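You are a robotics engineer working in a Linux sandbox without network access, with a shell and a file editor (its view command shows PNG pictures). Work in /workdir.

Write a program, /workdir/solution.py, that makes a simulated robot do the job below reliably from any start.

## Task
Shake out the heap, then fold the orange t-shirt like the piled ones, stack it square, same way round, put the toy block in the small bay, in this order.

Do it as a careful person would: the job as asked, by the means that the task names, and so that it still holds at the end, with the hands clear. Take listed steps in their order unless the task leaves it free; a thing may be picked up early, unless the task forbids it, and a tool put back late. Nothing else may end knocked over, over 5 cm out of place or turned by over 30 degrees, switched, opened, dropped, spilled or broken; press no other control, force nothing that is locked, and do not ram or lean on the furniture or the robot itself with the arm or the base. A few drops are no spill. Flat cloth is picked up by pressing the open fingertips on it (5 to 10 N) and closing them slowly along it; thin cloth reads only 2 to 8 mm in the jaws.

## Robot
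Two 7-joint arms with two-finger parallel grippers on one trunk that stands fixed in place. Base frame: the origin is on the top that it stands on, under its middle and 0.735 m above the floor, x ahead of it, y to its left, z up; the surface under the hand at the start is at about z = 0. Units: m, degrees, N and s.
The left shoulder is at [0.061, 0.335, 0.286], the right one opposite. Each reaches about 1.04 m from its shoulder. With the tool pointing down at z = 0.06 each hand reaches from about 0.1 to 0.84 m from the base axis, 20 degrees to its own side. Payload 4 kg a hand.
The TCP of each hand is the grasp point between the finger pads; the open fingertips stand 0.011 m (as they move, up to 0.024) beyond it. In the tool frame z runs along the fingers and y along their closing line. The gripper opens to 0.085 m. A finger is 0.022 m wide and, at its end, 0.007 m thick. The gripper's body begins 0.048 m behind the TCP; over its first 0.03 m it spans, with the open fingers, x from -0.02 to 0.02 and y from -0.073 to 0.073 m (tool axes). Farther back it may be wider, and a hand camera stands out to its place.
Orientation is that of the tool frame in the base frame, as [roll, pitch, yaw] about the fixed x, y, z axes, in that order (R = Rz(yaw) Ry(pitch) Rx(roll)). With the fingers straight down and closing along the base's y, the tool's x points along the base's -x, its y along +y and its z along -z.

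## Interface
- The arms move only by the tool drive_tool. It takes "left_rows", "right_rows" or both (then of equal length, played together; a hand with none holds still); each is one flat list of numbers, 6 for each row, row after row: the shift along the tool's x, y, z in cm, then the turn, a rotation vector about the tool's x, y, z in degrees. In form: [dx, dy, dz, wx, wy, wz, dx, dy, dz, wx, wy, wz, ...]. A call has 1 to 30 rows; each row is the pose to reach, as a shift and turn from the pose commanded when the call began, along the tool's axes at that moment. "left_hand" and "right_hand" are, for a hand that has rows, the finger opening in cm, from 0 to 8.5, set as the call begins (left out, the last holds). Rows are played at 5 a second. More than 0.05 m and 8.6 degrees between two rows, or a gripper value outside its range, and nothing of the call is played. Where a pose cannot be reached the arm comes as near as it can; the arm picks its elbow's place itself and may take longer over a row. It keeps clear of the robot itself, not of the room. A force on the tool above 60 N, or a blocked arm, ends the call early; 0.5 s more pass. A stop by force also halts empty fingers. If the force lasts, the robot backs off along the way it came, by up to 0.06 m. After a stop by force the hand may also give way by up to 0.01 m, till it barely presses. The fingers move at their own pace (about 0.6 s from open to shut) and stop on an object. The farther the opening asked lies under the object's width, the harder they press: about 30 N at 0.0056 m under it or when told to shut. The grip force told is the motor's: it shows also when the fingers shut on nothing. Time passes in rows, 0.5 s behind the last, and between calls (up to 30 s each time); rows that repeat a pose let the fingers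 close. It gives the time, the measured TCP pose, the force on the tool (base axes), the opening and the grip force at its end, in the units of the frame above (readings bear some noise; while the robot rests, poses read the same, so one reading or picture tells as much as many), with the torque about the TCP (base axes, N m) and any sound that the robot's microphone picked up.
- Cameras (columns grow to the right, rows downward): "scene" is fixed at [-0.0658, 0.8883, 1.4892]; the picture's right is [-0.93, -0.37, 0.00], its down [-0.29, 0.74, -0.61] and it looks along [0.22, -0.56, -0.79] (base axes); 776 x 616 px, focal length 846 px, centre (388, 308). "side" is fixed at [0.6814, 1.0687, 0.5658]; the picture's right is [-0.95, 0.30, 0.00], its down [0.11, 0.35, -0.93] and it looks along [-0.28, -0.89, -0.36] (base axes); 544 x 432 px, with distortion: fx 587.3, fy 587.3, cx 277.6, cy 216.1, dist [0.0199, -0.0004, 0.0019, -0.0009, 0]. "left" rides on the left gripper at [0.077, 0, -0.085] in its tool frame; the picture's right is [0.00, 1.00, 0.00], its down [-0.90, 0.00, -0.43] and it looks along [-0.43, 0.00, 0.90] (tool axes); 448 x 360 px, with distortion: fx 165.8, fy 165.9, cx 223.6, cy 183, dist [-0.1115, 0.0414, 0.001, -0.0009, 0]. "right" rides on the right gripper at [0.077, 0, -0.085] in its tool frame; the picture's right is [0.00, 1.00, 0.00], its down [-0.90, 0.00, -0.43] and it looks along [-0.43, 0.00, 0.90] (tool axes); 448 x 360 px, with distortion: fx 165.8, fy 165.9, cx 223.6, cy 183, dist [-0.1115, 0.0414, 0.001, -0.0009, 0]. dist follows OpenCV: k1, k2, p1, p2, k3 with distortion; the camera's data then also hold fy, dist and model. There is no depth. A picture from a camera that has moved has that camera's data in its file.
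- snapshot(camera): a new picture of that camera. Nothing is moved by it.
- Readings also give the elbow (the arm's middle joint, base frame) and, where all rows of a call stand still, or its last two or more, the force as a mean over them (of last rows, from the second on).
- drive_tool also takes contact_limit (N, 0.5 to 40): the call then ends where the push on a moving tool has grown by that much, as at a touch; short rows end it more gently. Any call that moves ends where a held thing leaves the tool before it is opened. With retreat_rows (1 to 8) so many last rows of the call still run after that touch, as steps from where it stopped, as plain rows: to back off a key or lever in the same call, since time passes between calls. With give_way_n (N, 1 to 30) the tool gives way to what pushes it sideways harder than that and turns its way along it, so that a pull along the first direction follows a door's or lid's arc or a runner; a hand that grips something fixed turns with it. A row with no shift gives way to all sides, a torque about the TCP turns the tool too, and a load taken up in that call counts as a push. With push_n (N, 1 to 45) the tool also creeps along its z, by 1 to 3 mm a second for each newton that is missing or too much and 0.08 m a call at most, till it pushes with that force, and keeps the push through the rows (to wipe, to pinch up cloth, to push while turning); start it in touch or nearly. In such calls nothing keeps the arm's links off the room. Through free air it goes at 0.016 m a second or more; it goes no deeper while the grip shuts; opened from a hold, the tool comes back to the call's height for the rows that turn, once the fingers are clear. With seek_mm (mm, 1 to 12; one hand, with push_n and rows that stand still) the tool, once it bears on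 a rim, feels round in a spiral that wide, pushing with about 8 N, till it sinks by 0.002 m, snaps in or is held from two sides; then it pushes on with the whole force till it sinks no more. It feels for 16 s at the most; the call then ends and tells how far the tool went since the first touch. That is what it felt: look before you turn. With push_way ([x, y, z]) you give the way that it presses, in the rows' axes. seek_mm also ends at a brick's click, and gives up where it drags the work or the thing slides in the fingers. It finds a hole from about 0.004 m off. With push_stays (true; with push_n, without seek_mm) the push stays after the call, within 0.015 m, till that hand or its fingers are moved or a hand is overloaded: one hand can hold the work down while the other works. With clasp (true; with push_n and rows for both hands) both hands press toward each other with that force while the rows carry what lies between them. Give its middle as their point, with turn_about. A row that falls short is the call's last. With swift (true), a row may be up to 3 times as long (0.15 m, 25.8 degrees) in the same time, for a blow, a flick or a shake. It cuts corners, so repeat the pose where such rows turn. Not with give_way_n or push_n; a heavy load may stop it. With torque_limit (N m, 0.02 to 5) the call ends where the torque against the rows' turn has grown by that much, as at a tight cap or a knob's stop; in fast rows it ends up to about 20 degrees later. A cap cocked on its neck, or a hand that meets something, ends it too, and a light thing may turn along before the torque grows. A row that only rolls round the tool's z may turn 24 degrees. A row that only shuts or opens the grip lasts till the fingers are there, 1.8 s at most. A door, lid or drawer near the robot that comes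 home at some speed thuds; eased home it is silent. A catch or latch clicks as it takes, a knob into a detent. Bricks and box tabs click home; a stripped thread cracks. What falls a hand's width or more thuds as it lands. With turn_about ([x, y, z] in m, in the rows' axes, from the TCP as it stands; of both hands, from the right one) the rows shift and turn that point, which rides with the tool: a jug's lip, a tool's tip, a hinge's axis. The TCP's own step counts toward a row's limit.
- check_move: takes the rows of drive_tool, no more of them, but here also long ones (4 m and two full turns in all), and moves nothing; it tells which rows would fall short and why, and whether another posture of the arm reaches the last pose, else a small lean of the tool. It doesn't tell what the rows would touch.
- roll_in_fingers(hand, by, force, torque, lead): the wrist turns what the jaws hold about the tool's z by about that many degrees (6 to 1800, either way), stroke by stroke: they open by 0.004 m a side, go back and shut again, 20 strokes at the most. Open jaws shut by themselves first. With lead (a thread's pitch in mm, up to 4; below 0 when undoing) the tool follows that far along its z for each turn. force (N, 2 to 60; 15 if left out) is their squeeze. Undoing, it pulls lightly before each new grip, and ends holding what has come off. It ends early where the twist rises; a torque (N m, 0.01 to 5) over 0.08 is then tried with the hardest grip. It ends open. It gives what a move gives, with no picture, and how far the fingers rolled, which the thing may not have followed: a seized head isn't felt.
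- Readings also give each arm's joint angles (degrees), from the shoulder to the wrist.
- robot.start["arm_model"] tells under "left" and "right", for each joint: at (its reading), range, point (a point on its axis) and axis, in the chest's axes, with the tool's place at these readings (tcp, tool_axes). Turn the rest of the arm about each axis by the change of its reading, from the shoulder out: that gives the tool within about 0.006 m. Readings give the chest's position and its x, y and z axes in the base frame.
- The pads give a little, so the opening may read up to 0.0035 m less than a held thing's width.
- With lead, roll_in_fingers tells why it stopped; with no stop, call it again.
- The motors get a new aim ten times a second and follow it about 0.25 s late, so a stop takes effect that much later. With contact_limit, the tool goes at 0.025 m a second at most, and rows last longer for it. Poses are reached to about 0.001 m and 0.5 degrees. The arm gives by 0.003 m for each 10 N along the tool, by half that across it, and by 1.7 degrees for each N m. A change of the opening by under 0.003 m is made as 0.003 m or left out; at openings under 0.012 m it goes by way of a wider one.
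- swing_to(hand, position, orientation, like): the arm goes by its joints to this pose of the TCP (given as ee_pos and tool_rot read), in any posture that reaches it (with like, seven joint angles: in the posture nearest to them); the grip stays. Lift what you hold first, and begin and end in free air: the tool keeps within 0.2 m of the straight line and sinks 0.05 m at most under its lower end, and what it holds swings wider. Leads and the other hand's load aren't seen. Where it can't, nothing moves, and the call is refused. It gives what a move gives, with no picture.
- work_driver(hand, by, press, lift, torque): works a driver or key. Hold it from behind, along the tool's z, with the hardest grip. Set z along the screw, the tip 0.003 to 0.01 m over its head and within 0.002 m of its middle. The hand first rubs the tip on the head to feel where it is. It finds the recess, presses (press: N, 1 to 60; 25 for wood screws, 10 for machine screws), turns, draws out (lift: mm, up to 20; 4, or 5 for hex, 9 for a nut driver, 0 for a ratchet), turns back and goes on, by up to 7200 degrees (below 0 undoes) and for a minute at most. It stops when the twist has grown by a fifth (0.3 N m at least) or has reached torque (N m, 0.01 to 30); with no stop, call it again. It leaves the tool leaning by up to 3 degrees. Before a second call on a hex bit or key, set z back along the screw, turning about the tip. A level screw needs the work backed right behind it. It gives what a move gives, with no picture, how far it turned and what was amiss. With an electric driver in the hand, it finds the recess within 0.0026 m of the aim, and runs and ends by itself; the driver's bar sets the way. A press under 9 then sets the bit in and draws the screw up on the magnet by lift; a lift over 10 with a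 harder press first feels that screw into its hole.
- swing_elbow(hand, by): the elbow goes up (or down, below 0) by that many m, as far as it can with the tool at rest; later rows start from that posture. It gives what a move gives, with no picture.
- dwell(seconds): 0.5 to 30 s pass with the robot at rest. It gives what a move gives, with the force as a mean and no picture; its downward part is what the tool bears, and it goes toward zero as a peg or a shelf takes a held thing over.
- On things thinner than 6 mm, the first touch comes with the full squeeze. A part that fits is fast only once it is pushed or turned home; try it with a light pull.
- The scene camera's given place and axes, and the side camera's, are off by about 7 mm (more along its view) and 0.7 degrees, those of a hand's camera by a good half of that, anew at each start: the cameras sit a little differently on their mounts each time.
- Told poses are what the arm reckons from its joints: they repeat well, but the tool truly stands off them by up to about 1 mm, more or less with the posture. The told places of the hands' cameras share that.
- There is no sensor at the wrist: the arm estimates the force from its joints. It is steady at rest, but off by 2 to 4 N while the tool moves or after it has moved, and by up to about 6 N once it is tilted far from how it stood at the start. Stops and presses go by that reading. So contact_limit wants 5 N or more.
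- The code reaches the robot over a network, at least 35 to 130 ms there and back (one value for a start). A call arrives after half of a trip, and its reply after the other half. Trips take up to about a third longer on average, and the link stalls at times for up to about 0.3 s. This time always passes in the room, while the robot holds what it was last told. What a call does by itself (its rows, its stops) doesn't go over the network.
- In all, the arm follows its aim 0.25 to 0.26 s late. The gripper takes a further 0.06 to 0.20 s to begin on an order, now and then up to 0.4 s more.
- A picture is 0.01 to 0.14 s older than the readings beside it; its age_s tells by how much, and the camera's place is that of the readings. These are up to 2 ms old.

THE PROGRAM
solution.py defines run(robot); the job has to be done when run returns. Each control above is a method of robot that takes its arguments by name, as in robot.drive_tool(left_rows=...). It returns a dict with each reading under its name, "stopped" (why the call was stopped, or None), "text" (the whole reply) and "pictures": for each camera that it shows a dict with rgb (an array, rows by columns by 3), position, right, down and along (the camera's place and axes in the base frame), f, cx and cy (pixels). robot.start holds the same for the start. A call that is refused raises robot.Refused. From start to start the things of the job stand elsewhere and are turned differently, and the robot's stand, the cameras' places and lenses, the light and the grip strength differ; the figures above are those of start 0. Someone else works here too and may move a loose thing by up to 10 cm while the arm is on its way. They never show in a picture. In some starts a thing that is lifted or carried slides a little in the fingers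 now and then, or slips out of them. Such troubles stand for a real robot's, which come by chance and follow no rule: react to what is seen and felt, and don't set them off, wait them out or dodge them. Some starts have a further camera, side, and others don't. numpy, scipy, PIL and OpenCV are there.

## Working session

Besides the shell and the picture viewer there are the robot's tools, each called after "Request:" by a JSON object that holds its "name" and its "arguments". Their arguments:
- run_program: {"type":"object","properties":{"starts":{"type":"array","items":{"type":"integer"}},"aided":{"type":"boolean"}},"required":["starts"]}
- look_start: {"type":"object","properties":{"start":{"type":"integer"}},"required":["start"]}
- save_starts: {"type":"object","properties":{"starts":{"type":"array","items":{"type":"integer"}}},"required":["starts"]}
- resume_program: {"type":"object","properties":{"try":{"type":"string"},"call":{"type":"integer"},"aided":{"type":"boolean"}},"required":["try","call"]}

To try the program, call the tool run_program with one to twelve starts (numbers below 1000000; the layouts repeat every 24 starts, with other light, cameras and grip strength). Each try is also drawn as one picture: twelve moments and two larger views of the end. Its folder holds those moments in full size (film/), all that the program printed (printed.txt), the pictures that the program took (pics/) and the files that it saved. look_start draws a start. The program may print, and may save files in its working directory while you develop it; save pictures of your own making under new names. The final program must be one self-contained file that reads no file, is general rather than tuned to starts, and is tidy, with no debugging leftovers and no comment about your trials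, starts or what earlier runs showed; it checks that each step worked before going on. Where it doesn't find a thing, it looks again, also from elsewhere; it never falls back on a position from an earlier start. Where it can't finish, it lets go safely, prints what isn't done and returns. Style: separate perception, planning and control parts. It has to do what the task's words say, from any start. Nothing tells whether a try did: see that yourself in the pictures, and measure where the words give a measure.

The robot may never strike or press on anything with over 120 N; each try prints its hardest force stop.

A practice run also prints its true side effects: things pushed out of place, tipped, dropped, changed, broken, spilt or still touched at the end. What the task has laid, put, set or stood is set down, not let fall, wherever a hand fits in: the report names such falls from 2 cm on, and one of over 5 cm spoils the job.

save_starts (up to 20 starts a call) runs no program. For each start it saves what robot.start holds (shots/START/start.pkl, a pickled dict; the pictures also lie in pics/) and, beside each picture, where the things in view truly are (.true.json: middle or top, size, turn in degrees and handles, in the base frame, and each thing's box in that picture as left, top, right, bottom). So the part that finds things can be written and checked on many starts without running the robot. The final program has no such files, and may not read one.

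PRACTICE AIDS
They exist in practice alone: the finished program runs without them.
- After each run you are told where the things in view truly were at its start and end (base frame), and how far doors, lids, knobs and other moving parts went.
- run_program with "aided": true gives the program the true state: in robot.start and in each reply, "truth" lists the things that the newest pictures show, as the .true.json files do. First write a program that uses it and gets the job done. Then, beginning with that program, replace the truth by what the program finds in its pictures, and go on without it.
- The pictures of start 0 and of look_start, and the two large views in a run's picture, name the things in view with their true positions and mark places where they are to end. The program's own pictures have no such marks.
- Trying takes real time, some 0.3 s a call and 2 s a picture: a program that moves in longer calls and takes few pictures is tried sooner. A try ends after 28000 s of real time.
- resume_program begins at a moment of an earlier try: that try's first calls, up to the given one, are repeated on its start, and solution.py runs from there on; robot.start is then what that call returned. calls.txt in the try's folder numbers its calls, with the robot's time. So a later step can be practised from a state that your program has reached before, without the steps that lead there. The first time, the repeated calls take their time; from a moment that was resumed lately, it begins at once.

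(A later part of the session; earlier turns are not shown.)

```bash
cd /workdir; ls; cat build.sh; wc -l src/*.py; cat src/a_head.py src/b_see.py
```

```text
build.sh
exp
out
pics
runs
shots
solution.py
src
src_009
src_010
src_014
src_017
src_018
src_019
src_022
src_023
start0
tools
#!/bin/bash
cd /workdir; cat src/a_head.py src/b_see.py src/c_plan.py src/d_ctl.py src/e_job.py "$@" > solution.py
   70 src/a_head.py
  391 src/b_see.py
  476 src/c_plan.py
  190 src/d_ctl.py
  245 src/e_job.py
 1372 total
"""Shake out a t-shirt, fold it, stack it on the pile and put the toy block away.

Parts: geometry, perception (pictures -> places), planning (places -> hand paths),
control (paths -> robot calls) and the job itself. Units are m and degrees.
"""
import contextlib
import itertools
import math
from collections import namedtuple

import cv2
import numpy as np
from scipy.spatial.transform import Rotation

HANDS = ("left", "right")
SIDE = {"left": 1, "right": -1}


class Setback(Exception):
    """A step did not work."""


# ---------------------------------------------------------------- geometry

def unit(heading):
    return np.array([math.cos(math.radians(heading)), math.sin(math.radians(heading))])


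def heading_of(vector):
    return math.degrees(math.atan2(vector[1], vector[0]))


def wrap(angle):
    return (angle + 180) % 360 - 180


class Frame:
    """A place on the table with a heading: 'ahead' runs along it, 'left' across it."""

    def __init__(self, origin, heading):
        self.origin, self.heading = np.array(origin[:2], float), heading
        self.axes = np.array([unit(heading), unit(heading + 90)])

    def at(self, ahead, left=0.0):
        return self.origin + ahead * self.axes[0] + left * self.axes[1]

    def local(self, points):
        return (np.asarray(points)[..., :2] - self.origin) @ self.axes.T


class Box(Frame):
    """A rectangle about its middle, 'length' along the heading."""

    def __init__(self, origin, heading, length, width):
        super().__init__(origin, heading)
        self.length, self.width = length, width

    def corners(self):
        return np.array([self.at(a * self.length / 2, b * self.width / 2)
                         for a, b in ((1, 1), (1, -1), (-1, -1), (-1, 1))])

    def contains(self, points, margin=0.0):
        return (abs(self.local(points)) < (self.length / 2 + margin, self.width / 2 + margin)).all(-1)

    def facing(self, heading):
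        """The same rectangle, described from the side nearest to this heading."""
        quarters = round(wrap(heading - self.heading) / 90)
        size = (self.width, self.length) if quarters % 2 else (self.length, self.width)
        return Box(self.origin, wrap(self.heading + 90 * quarters), *size)


# -------------------------------------------------------------- perception

# Colours as ranges of log(red/green) and log(green/blue), with the table top as white.
ORANGE = ((0.36, 1.4), (0.36, 1.4))
TEAL = ((-0.9, -0.36), (-0.06, 0.14))
TRAY_WOOD = ((0.04, 0.24), (0.13, 0.45))
BLOCK_WOOD = ((0.12, 1.5), (0.14, 0.6))
TABLE_GREY = ((-0.07, 0.07), (-0.08, 0.09))
PACKETS = (((0.6, 1.4), (-0.1, 0.25)), ((0.03, 0.27), (0.58, 1.3)),
           ((-0.8, -0.35), (0.2, 0.45)), ((-0.6, -0.25), (-0.5, -0.25)))
LETTER_RED = 0.29

PILE_TOP, TRAY_RIM, BLOCK_SIZE, PACKET_MIDDLE = 0.047, 0.018, 0.04, 0.03
BODY_WIDTH, SHOULDER_GRIP = 0.315, 0.11


class View:
    """One picture, balanced to the table's white, to be read at points of the base frame."""

    def __init__(self, picture, opening=None, offset=(0, 0, 0)):
        self.camera, self.on_hand = picture, opening is not None
        self.axes = np.array([picture[name] for name in ("right", "down", "along")], float)
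        self.position = picture["position"] + offset @ self.axes
        image = cv2.GaussianBlur(picture["rgb"].astype(np.float32), (0, 0), 0.7) + 4
        self.clear = np.ones(image.shape[:2], np.float32)
        if opening is not None:
            row, column = np.indices(self.clear.shape)
            below = row - picture["cy"] - 5
            self.clear[(below > 0) & (abs(column - picture["cx"]) < 22 + 700 * opening + 1.25 * below)] = 0
        pixels = image[self.clear > 0][::7]
        light = pixels.mean(1)
        pale = (np.ptp(pixels, axis=1) < 0.3 * pixels.max(1)) & (light > np.percentile(light, 45))
        self.image = image / np.median(pixels[pale] if pale.any() else pixels, axis=0)

    def project(self, points):
        camera, rays = self.camera, (points - self.position) @ self.axes.T
        depth = np.maximum(rays[..., 2], 1e-3)
        x, y = rays[..., 0] / depth, rays[..., 1] / depth
        k1, k2, p1, p2, k3 = camera.get("dist", np.zeros(5))
        r2 = np.minimum(x * x + y * y, 25)
        gain = 1 + r2 * (k1 + r2 * (k2 + r2 * k3))
        x, y = (x * gain + 2 * p1 * x * y + p2 * (r2 + 2 * x * x),
                y * gain + 2 * p2 * x * y + p1 * (r2 + 2 * y * y))
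        return (np.clip(camera["cx"] + camera["f"] * x, -9, 9999).astype(np.float32),
                np.clip(camera["cy"] + camera.get("fy", camera["f"]) * y, -9, 9999).astype(np.float32))


def mount_offset(view, tcp, tool):
    """How far a hand's camera sits off its told place, in its own axes, judged by the wide open fingers."""
    face, inside, end = 0.0128, 0.0425, -0.0277
    along, across = end + np.linspace(0.0012, 0.028, 9), inside + np.array([0.001, 0.003, 0.005])
    light = list(itertools.product([face], across, along))
    dark = [*itertools.product(face - np.array([0.0015, 0.005]), [inside], along),
            *itertools.product([face], across, (end - 0.001, end - 0.003))]
    marks = np.vstack([np.multiply(light + dark, (1, sign, 1)) for sign in (1, -1)])
    pattern = np.tile([1] * len(light) + [-1] * len(dark), 2)
    pattern = (pattern - pattern.mean()) / pattern.std()
    grey, offset = np.log(view.image.mean(2)), np.zeros(3)
    for step, count in ((0.0015, 10), (0.0003, 6)):
        offsets = offset + step * np.array(list(itertools.product(range(-count, count + 1), repeat=3)))
        seen = cv2.remap(grey, *view.project(tcp + (marks - offsets[:, None]) @ tool.T), cv2.INTER_LINEAR)
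        match = (seen * pattern).mean(1) / (seen.std(1) + 0.02)
        offset = offsets[match.argmax()]
    return view.axes @ tool @ offset * (match.max() > 0.7)


class Grid:
    """Square cells over a box on the table; rows run ahead and columns to the left."""

    def __init__(self, box, cell):
        self.box, self.cell = box, cell
        ahead, left = np.meshgrid(np.arange(-box.length / 2, box.length / 2, cell),
                                  np.arange(-box.width / 2, box.width / 2, cell), indexing="ij")
        self.points = box.origin + np.dstack([ahead, left]) @ box.axes

    def index(self, points):
        cells = (self.box.local(points) + (self.box.length / 2, self.box.width / 2)) / self.cell
        cells = np.clip(np.rint(cells).astype(int), 0, np.array(self.points.shape[:2]) - 1)
        return cells[..., 0], cells[..., 1]

    def disc(self, radius):
        size = 2 * round(radius / self.cell) + 1
        return cv2.getStructuringElement(cv2.MORPH_ELLIPSE, (size, size))

    def morph(self, mask, operation, radius):
        return cv2.morphologyEx(mask.astype(np.uint8), operation, self.disc(radius)) > 0

    def around(self, mask, width):
        return self.morph(mask, cv2.MORPH_DILATE, width) & ~self.morph(mask, cv2.MORPH_DILATE, 0.012)

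    def blobs(self, mask, smallest, largest=10.0):
        """The connected parts of a mask with an area in this range, the largest first."""
        count, labels, stats, _ = cv2.connectedComponentsWithStats(mask.astype(np.uint8))
        areas = stats[:, cv2.CC_STAT_AREA] * self.cell ** 2
        return [labels == k for k in sorted(range(1, count), key=lambda k: -areas[k])
                if smallest <= areas[k] <= largest]

    def outline(self, mask):
        contours, _ = cv2.findContours(mask.astype(np.uint8), cv2.RETR_EXTERNAL, cv2.CHAIN_APPROX_NONE)
        cells = max(contours, key=len)[:, 0]
        return self.points[cells[:, 1], cells[:, 0]]


class Plan:
    """What a view shows of a level plane, seen from straight above."""

    def __init__(self, view, grid, height):
        u, v = view.project(np.dstack([grid.points, np.full(grid.points.shape[:2], height)]))
        self.seen = cv2.remap(view.clear, u, v, cv2.INTER_LINEAR) > 0.99
        colour = np.log(cv2.remap(view.image, u, v, cv2.INTER_LINEAR, borderValue=(1, 1, 1)))
        self.red, self.yellow = colour[..., 0] - colour[..., 1], colour[..., 1] - colour[..., 2]
        self.light = np.exp(colour.max(2))

    def coloured(self, colour):
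        (red_low, red_high), (yellow_low, yellow_high) = colour
        return ((self.red > red_low) & (self.red < red_high)
                & (self.yellow > yellow_low) & (self.yellow < yellow_high) & (self.light > 0.1))

    def bare(self):
        return self.coloured(TABLE_GREY) & (self.light > 0.42)


TABLE_GRID = Grid(Box((0.45, 0), 0, 1.2, 1.9), 0.004)


def agreed(plans, masks):
    """The cells that are set in every plan that sees them: tall things lose their smear."""
    seen = np.any([plan.seen for plan in plans], axis=0)
    return seen & np.all([mask | ~plan.seen for plan, mask in zip(plans, masks)], axis=0)


def bounding_box(points):
    middle, size, angle = cv2.minAreaRect(points.astype(np.float32))
    return Box(middle, angle, *size)


def edge(points, frame, start, end):
    """The line (offset, slope) that bounds the points ahead of the frame, over a stretch across it."""
    ahead, left = frame.local(points).T
    stations = np.linspace(start, end, 13)
    near = [ahead[abs(left - station) < 0.004] for station in stations]
    if sum(len(part) > 0 for part in near) < 7:
        raise Setback("an edge is not in sight")
    across, reach = np.array([(station, part.max()) for station, part in zip(stations, near) if len(part)]).T
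    first, second = np.triu_indices(len(across), 3)
    slope = np.median((reach[second] - reach[first]) / (across[second] - across[first]))
    return np.median(reach - slope * across), slope


def fitted_box(points, heading):
    """The rectangle through the middle stretches of an outline's four sides."""
    box = bounding_box(points).facing(heading)
    for _ in range(2):
        spans = (0.36 * box.width, 0.36 * box.length) * 2
        sides = [edge(points, Frame(box.origin, box.heading + 90 * k), -span, span) for k, span in enumerate(spans)]
        (front, left, back, right), slopes = np.array(sides).T
        turn = math.degrees(math.atan(np.average(slopes, weights=np.square(spans))))
        box = Box(box.at((front - back) / 2, (left - right) / 2), box.heading - turn, front + back, left + right)
    return box


def find_back_wall(views):
    """The row of packets along the back wall, as a frame that faces the wall."""
    spots = []
    for view in views:
        plan = Plan(view, TABLE_GRID, PACKET_MIDDLE)
        for colour in PACKETS:
            mask = TABLE_GRID.morph(plan.coloured(colour) & (plan.light > 0.3), cv2.MORPH_OPEN, 0.008)
            spots += [TABLE_GRID.points[blob].mean(0) for blob in TABLE_GRID.blobs(mask, 0.0009, 0.009)]
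    spots = np.array([spot for spot in spots if spot[0] > 0.25])
    best = spots[:0]
    for one, other in itertools.combinations(spots, 2):
        if np.linalg.norm(one - other) > 0.15:
            row = spots[abs(Frame(one, heading_of(other - one)).local(spots)[:, 1]) < 0.02]
            best = max(best, row, key=len)
    if len(best) < 3:
        return None
    normal = np.linalg.svd(best - best.mean(0))[2][1]
    return Frame(best.mean(0), heading_of(normal * np.sign(normal @ best.mean(0))))


def spot(views, colour, ground):
    """Roughly where cloth of this colour lies on that ground, even if it is partly hidden."""
    spots = []
    for view in views:
        plan = Plan(view, TABLE_GRID, 0.04)
        for blob in TABLE_GRID.blobs(TABLE_GRID.morph(plan.coloured(colour) & plan.seen, cv2.MORPH_OPEN, 0.008), 0.004):
            share = plan.coloured(ground)[TABLE_GRID.around(blob, 0.06) & plan.seen].mean()
            if share > 0.2:
                spots.append((share * blob.sum(), TABLE_GRID.points[blob].mean(0)))
    return max(spots, key=lambda item: item[0])[1] if spots else None


def find_cloth(views, grid, height):
    """The cells that the orange shirt covers."""
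    plans = [Plan(view, grid, height) for view in views]
    mask = grid.morph(agreed(plans, [plan.coloured(ORANGE) for plan in plans]), cv2.MORPH_CLOSE, 0.004)
    blobs = grid.blobs(mask, 0.012)
    return blobs[0] if blobs else None


def collar_strength(view, box, height):
    """How much seam shows in the middle of the box's front end."""
    grid = Grid(Box(box.at(box.length / 2 - 0.045), box.heading, 0.05, 0.09), 0.002)
    light = np.log(Plan(view, grid, height).light)
    return np.abs(cv2.GaussianBlur(light, (0, 0), 1) - cv2.GaussianBlur(light, (0, 0), 4)).mean()


def find_pile(view):
    """The top shirt of the pile, heading for its collar, if the view shows all of it."""
    plan = Plan(view, TABLE_GRID, PILE_TOP)
    for blob in TABLE_GRID.blobs(plan.coloured(TEAL) & plan.seen, 0.02, 0.07):
        rim = TABLE_GRID.morph(blob, cv2.MORPH_DILATE, 0.036) & ~blob
        if plan.seen[rim].all() and plan.coloured(TRAY_WOOD)[rim].mean() > 0.2:
            grid = Grid(Box(TABLE_GRID.points[blob].mean(0), 0, 0.4, 0.4), 0.002)
            points = grid.outline(grid.blobs(Plan(view, grid, PILE_TOP - 0.008).coloured(TEAL), 0)[0])
            rough = bounding_box(points)
            pile = fitted_box(points, rough.heading + (0 if rough.length > rough.width else 90))
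            return max(pile, pile.facing(pile.heading + 180), key=lambda box: collar_strength(view, box, PILE_TOP))
    return None


def find_tray(view, pile):
    """The tray that the pile lies in, heading for its small bay."""
    grid = Grid(Box(pile.origin, pile.heading, 0.56, 0.4), 0.002)
    plan = Plan(view, grid, TRAY_RIM)
    mask = grid.morph(plan.coloured(TRAY_WOOD) | plan.coloured(TEAL) | plan.coloured(ORANGE), cv2.MORPH_CLOSE, 0.012)
    blobs = grid.blobs(grid.morph(mask, cv2.MORPH_OPEN, 0.01), 0.05)
    if not blobs:
        raise Setback("the tray is not in sight")
    tray = fitted_box(grid.outline(blobs[0]), pile.heading)
    return tray.facing(heading_of(tray.origin - pile.origin))


def block_colour(view, grid, height, tray):
    """The cells that show the block's wood, leaving out those in line with the tray."""
    plan = Plan(view, grid, height)
    mask = plan.coloured(BLOCK_WOOD) & plan.seen
    if tray:
        eye, above = view.position[:2], view.position[2]
        mask &= ~tray.contains(eye + (grid.points - eye) * (above - TRAY_RIM) / (above - height), 0.005)
    return plan, mask


def find_block(views, wall, tray):
    """The toy block on the bare table, from the view that looks down on it most steeply."""
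    found = []
    for view in views:
        plan, mask = block_colour(view, TABLE_GRID, BLOCK_SIZE, tray)
        for blob in TABLE_GRID.blobs(TABLE_GRID.morph(mask, cv2.MORPH_OPEN, 0.008), 0.0009, 0.005):
            middle = TABLE_GRID.points[blob].mean(0)
            lettered = np.percentile(plan.red[blob], 90) > LETTER_RED
            alone = plan.bare()[TABLE_GRID.around(blob, 0.03)].mean() > (0.4 if tray else 0.55)
            if lettered and alone and wall.local(middle)[0] < -0.08:
                offset = view.position[:2] - middle
                found.append((np.linalg.norm(offset) / view.position[2], view, middle))
    if not found:
        return None
    _, view, middle = min(found, key=lambda item: item[0])
    grid = Grid(Box(middle, 0, 0.14, 0.14), 0.001)
    (_, top), (low, foot) = (block_colour(view, grid, height, tray) for height in (BLOCK_SIZE, 0.004))
    mask = grid.morph(top & (foot | ~low.seen), cv2.MORPH_CLOSE, 0.003)
    blobs = grid.blobs(grid.morph(mask, cv2.MORPH_OPEN, 0.003), 0.0005)
    return bounding_box(grid.outline(blobs[0])) if blobs else None


def block_is_in(view, bay):
    grid = Grid(Box(bay.origin, bay.heading, 0.044, 0.21), 0.002)
    plan = Plan(view, grid, BLOCK_SIZE)
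    return ((plan.red > LETTER_RED) & plan.seen).sum() * grid.cell ** 2 > 0.00025


def free_room(views, cloth, solids):
    """For each cell of the table, how far it is to the nearest thing that is not the shirt."""
    plans = [Plan(view, TABLE_GRID, 0.0) for view in views]
    taken = agreed(plans, [~plan.bare() & ~plan.coloured(ORANGE) for plan in plans])
    taken &= ~TABLE_GRID.morph(cloth, cv2.MORPH_DILATE, 0.03)
    taken = TABLE_GRID.morph(taken, cv2.MORPH_OPEN, 0.008)
    for box in solids:
        taken |= box.contains(TABLE_GRID.points)
    return cv2.distanceTransform((~taken).astype(np.uint8), cv2.DIST_L2, 5) * TABLE_GRID.cell


def cloth_outline(views, near, height):
    grid = Grid(Box(near, 0, 0.84, 0.84), 0.002)
    mask = find_cloth(views, grid, height)
    if mask is None:
        raise Setback("the shirt is not in sight")
    return grid.outline(mask)


def tip_of(outline, heading, near=None):
    """The point of an outline, or of its part near a place, that sticks out farthest along a heading."""
    points = outline if near is None else outline[np.linalg.norm(outline - near, axis=1) < 0.03]
    if not len(points):
        raise Setback("a sleeve is not where it was")
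    reach = points @ unit(heading)
    return points[reach > reach.max() - 0.003].mean(0)


def find_sleeves(views, near, heading):
    """The two corners that stick out of the heap farthest from each other, each seen from its own side."""
    hull = cv2.convexHull(cloth_outline(views.values(), near, 0.005).astype(np.float32))[:, 0]
    spans = np.linalg.norm(hull[:, None] - hull, axis=2)
    left = max(np.unravel_index(spans.argmax(), spans.shape), key=lambda k: hull[k] @ unit(heading + 90))
    far = hull[spans[left] > spans.max() - 0.015]
    across = heading_of(hull[left] - far.mean(0))
    corners = {"left": (across, hull[left]), "right": (across + 153, far[(far @ unit(across + 90)).argmax()])}
    return {hand: tip_of(cloth_outline([views[hand]], near, 0.003), *corners[hand]) for hand in HANDS}


def flap_edge(view, crease, left):
    """Where the shoulder seam of a flap that lies folded over a crease shows as a dark line, if it does."""
    grid = Grid(Box(crease.at(0.09, left), crease.heading, 0.2, 0.07), 0.001)
    light = np.log(Plan(view, grid, 0.005).light)
    dark = np.clip(cv2.GaussianBlur(light, (0, 0), 6) - cv2.GaussianBlur(light, (0, 0), 1.2), -0.06, 0.06)
    depth, slope, across = np.meshgrid(np.arange(0.055, 0.13, 0.001), np.arange(0.15, 0.75, 0.05),
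                                       np.linspace(-0.03, 0.03, 31), indexing="ij")
    lines = crease.origin + np.stack([depth - slope * across * np.sign(left), left + across], -1) @ crease.axes
    darkness = dark[grid.index(lines)].mean(2).max(1)
    return crease.at(depth[darkness.argmax(), 0, 0], left) if darkness.max() > 0.03 else None


def find_seams(views, crease):
    """Both shoulder seams of a shirt whose top lies folded over a crease, if both show."""
    seams = {hand: flap_edge(views[hand], crease, 0.01 + SHOULDER_GRIP * SIDE[hand]) for hand in HANDS}
    return None if any(seam is None for seam in seams.values()) else seams


class Shape:
    """An outline, measured in a frame."""

    def __init__(self, outline, frame):
        self.frame, self.local = frame, frame.local(outline)

    def reach(self, axis, sign, station):
        near = self.local[abs(self.local[:, 1 - axis] - station) < 0.006, axis] * sign
        if not len(near):
            raise Setback("the shirt is out of shape")
        return sign * near.max()

    def back(self, left):
        """Where the outline's back end is, at a place across it."""
        return self.reach(0, -1, left)

    def side(self, sign, ahead):
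        """Where the outline's left (+1) or right (-1) side is, at a place along it."""
        return self.reach(1, sign, ahead)

    def cuff(self, sign):
        """The outer end of a sleeve."""
        upper = self.local[self.local[:, 0] < self.local[:, 0].min() + 0.2]
        reach = upper[:, 1] * sign
        return np.array([upper[reach > reach.max() - 0.015, 0].mean(), sign * reach.max()])


class Sleeves(Shape):
    """A shirt that has been laid down, however well. Its frame stands between the cuffs and heads for the hem."""

    def __init__(self, outline, heading):
        self.tips = {hand: tip_of(outline, heading + 110 * SIDE[hand]) for hand in HANDS}
        across = self.tips["left"] - self.tips["right"]
        super().__init__(outline, Frame(self.tips["right"] + across / 2, heading_of(across) - 90))
        self.apart = np.linalg.norm(across) > 0.33 and abs(wrap(self.frame.heading - heading)) < 35
        self.shoulders_out = self.local[abs(self.local[:, 1]) < 0.12, 0].min() < -0.05


class Spread(Shape):
    """A shirt that lies spread out. Its frame stands mid-hem and heads from the collar to the hem."""

    def __init__(self, outline, heading):
        reach = Frame((0, 0), heading).local(outline)
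        lower = reach[reach[:, 0] > reach[:, 0].max() - 0.15, 1]
        frame = Frame(Frame((0, 0), heading).at(reach[:, 0].max(), (lower.min() + lower.max()) / 2), heading)
        for _ in range(3):
            hem, hem_slope = edge(outline, frame, -0.11, 0.11)
            left, left_slope = edge(outline, Frame(frame.origin, frame.heading + 90), 0.04, 0.16)
            right, right_slope = edge(outline, Frame(frame.origin, frame.heading - 90), -0.16, -0.04)
            left, right = left + 0.1 * left_slope, right - 0.1 * right_slope
            turn = math.degrees(math.atan((2 * hem_slope + left_slope + right_slope) / 4))
            frame = Frame(frame.at(hem, (left - right) / 2), frame.heading - turn)
        super().__init__(outline, frame)
        self.width = left + right
        self.length, slope = edge(outline, Frame(frame.origin, frame.heading + 180), -0.11, 0.11)
        self.top = Frame(frame.at(-self.length), frame.heading - math.degrees(math.atan(slope)))

    def is_even(self, sleeves, length):
        """Whether the body has its full width and at least this length, and lies square to the sleeves."""
        return (abs(self.width - BODY_WIDTH) < 0.03 and self.length > length
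                and abs(wrap(self.frame.heading - sleeves.frame.heading)) < 12)
```

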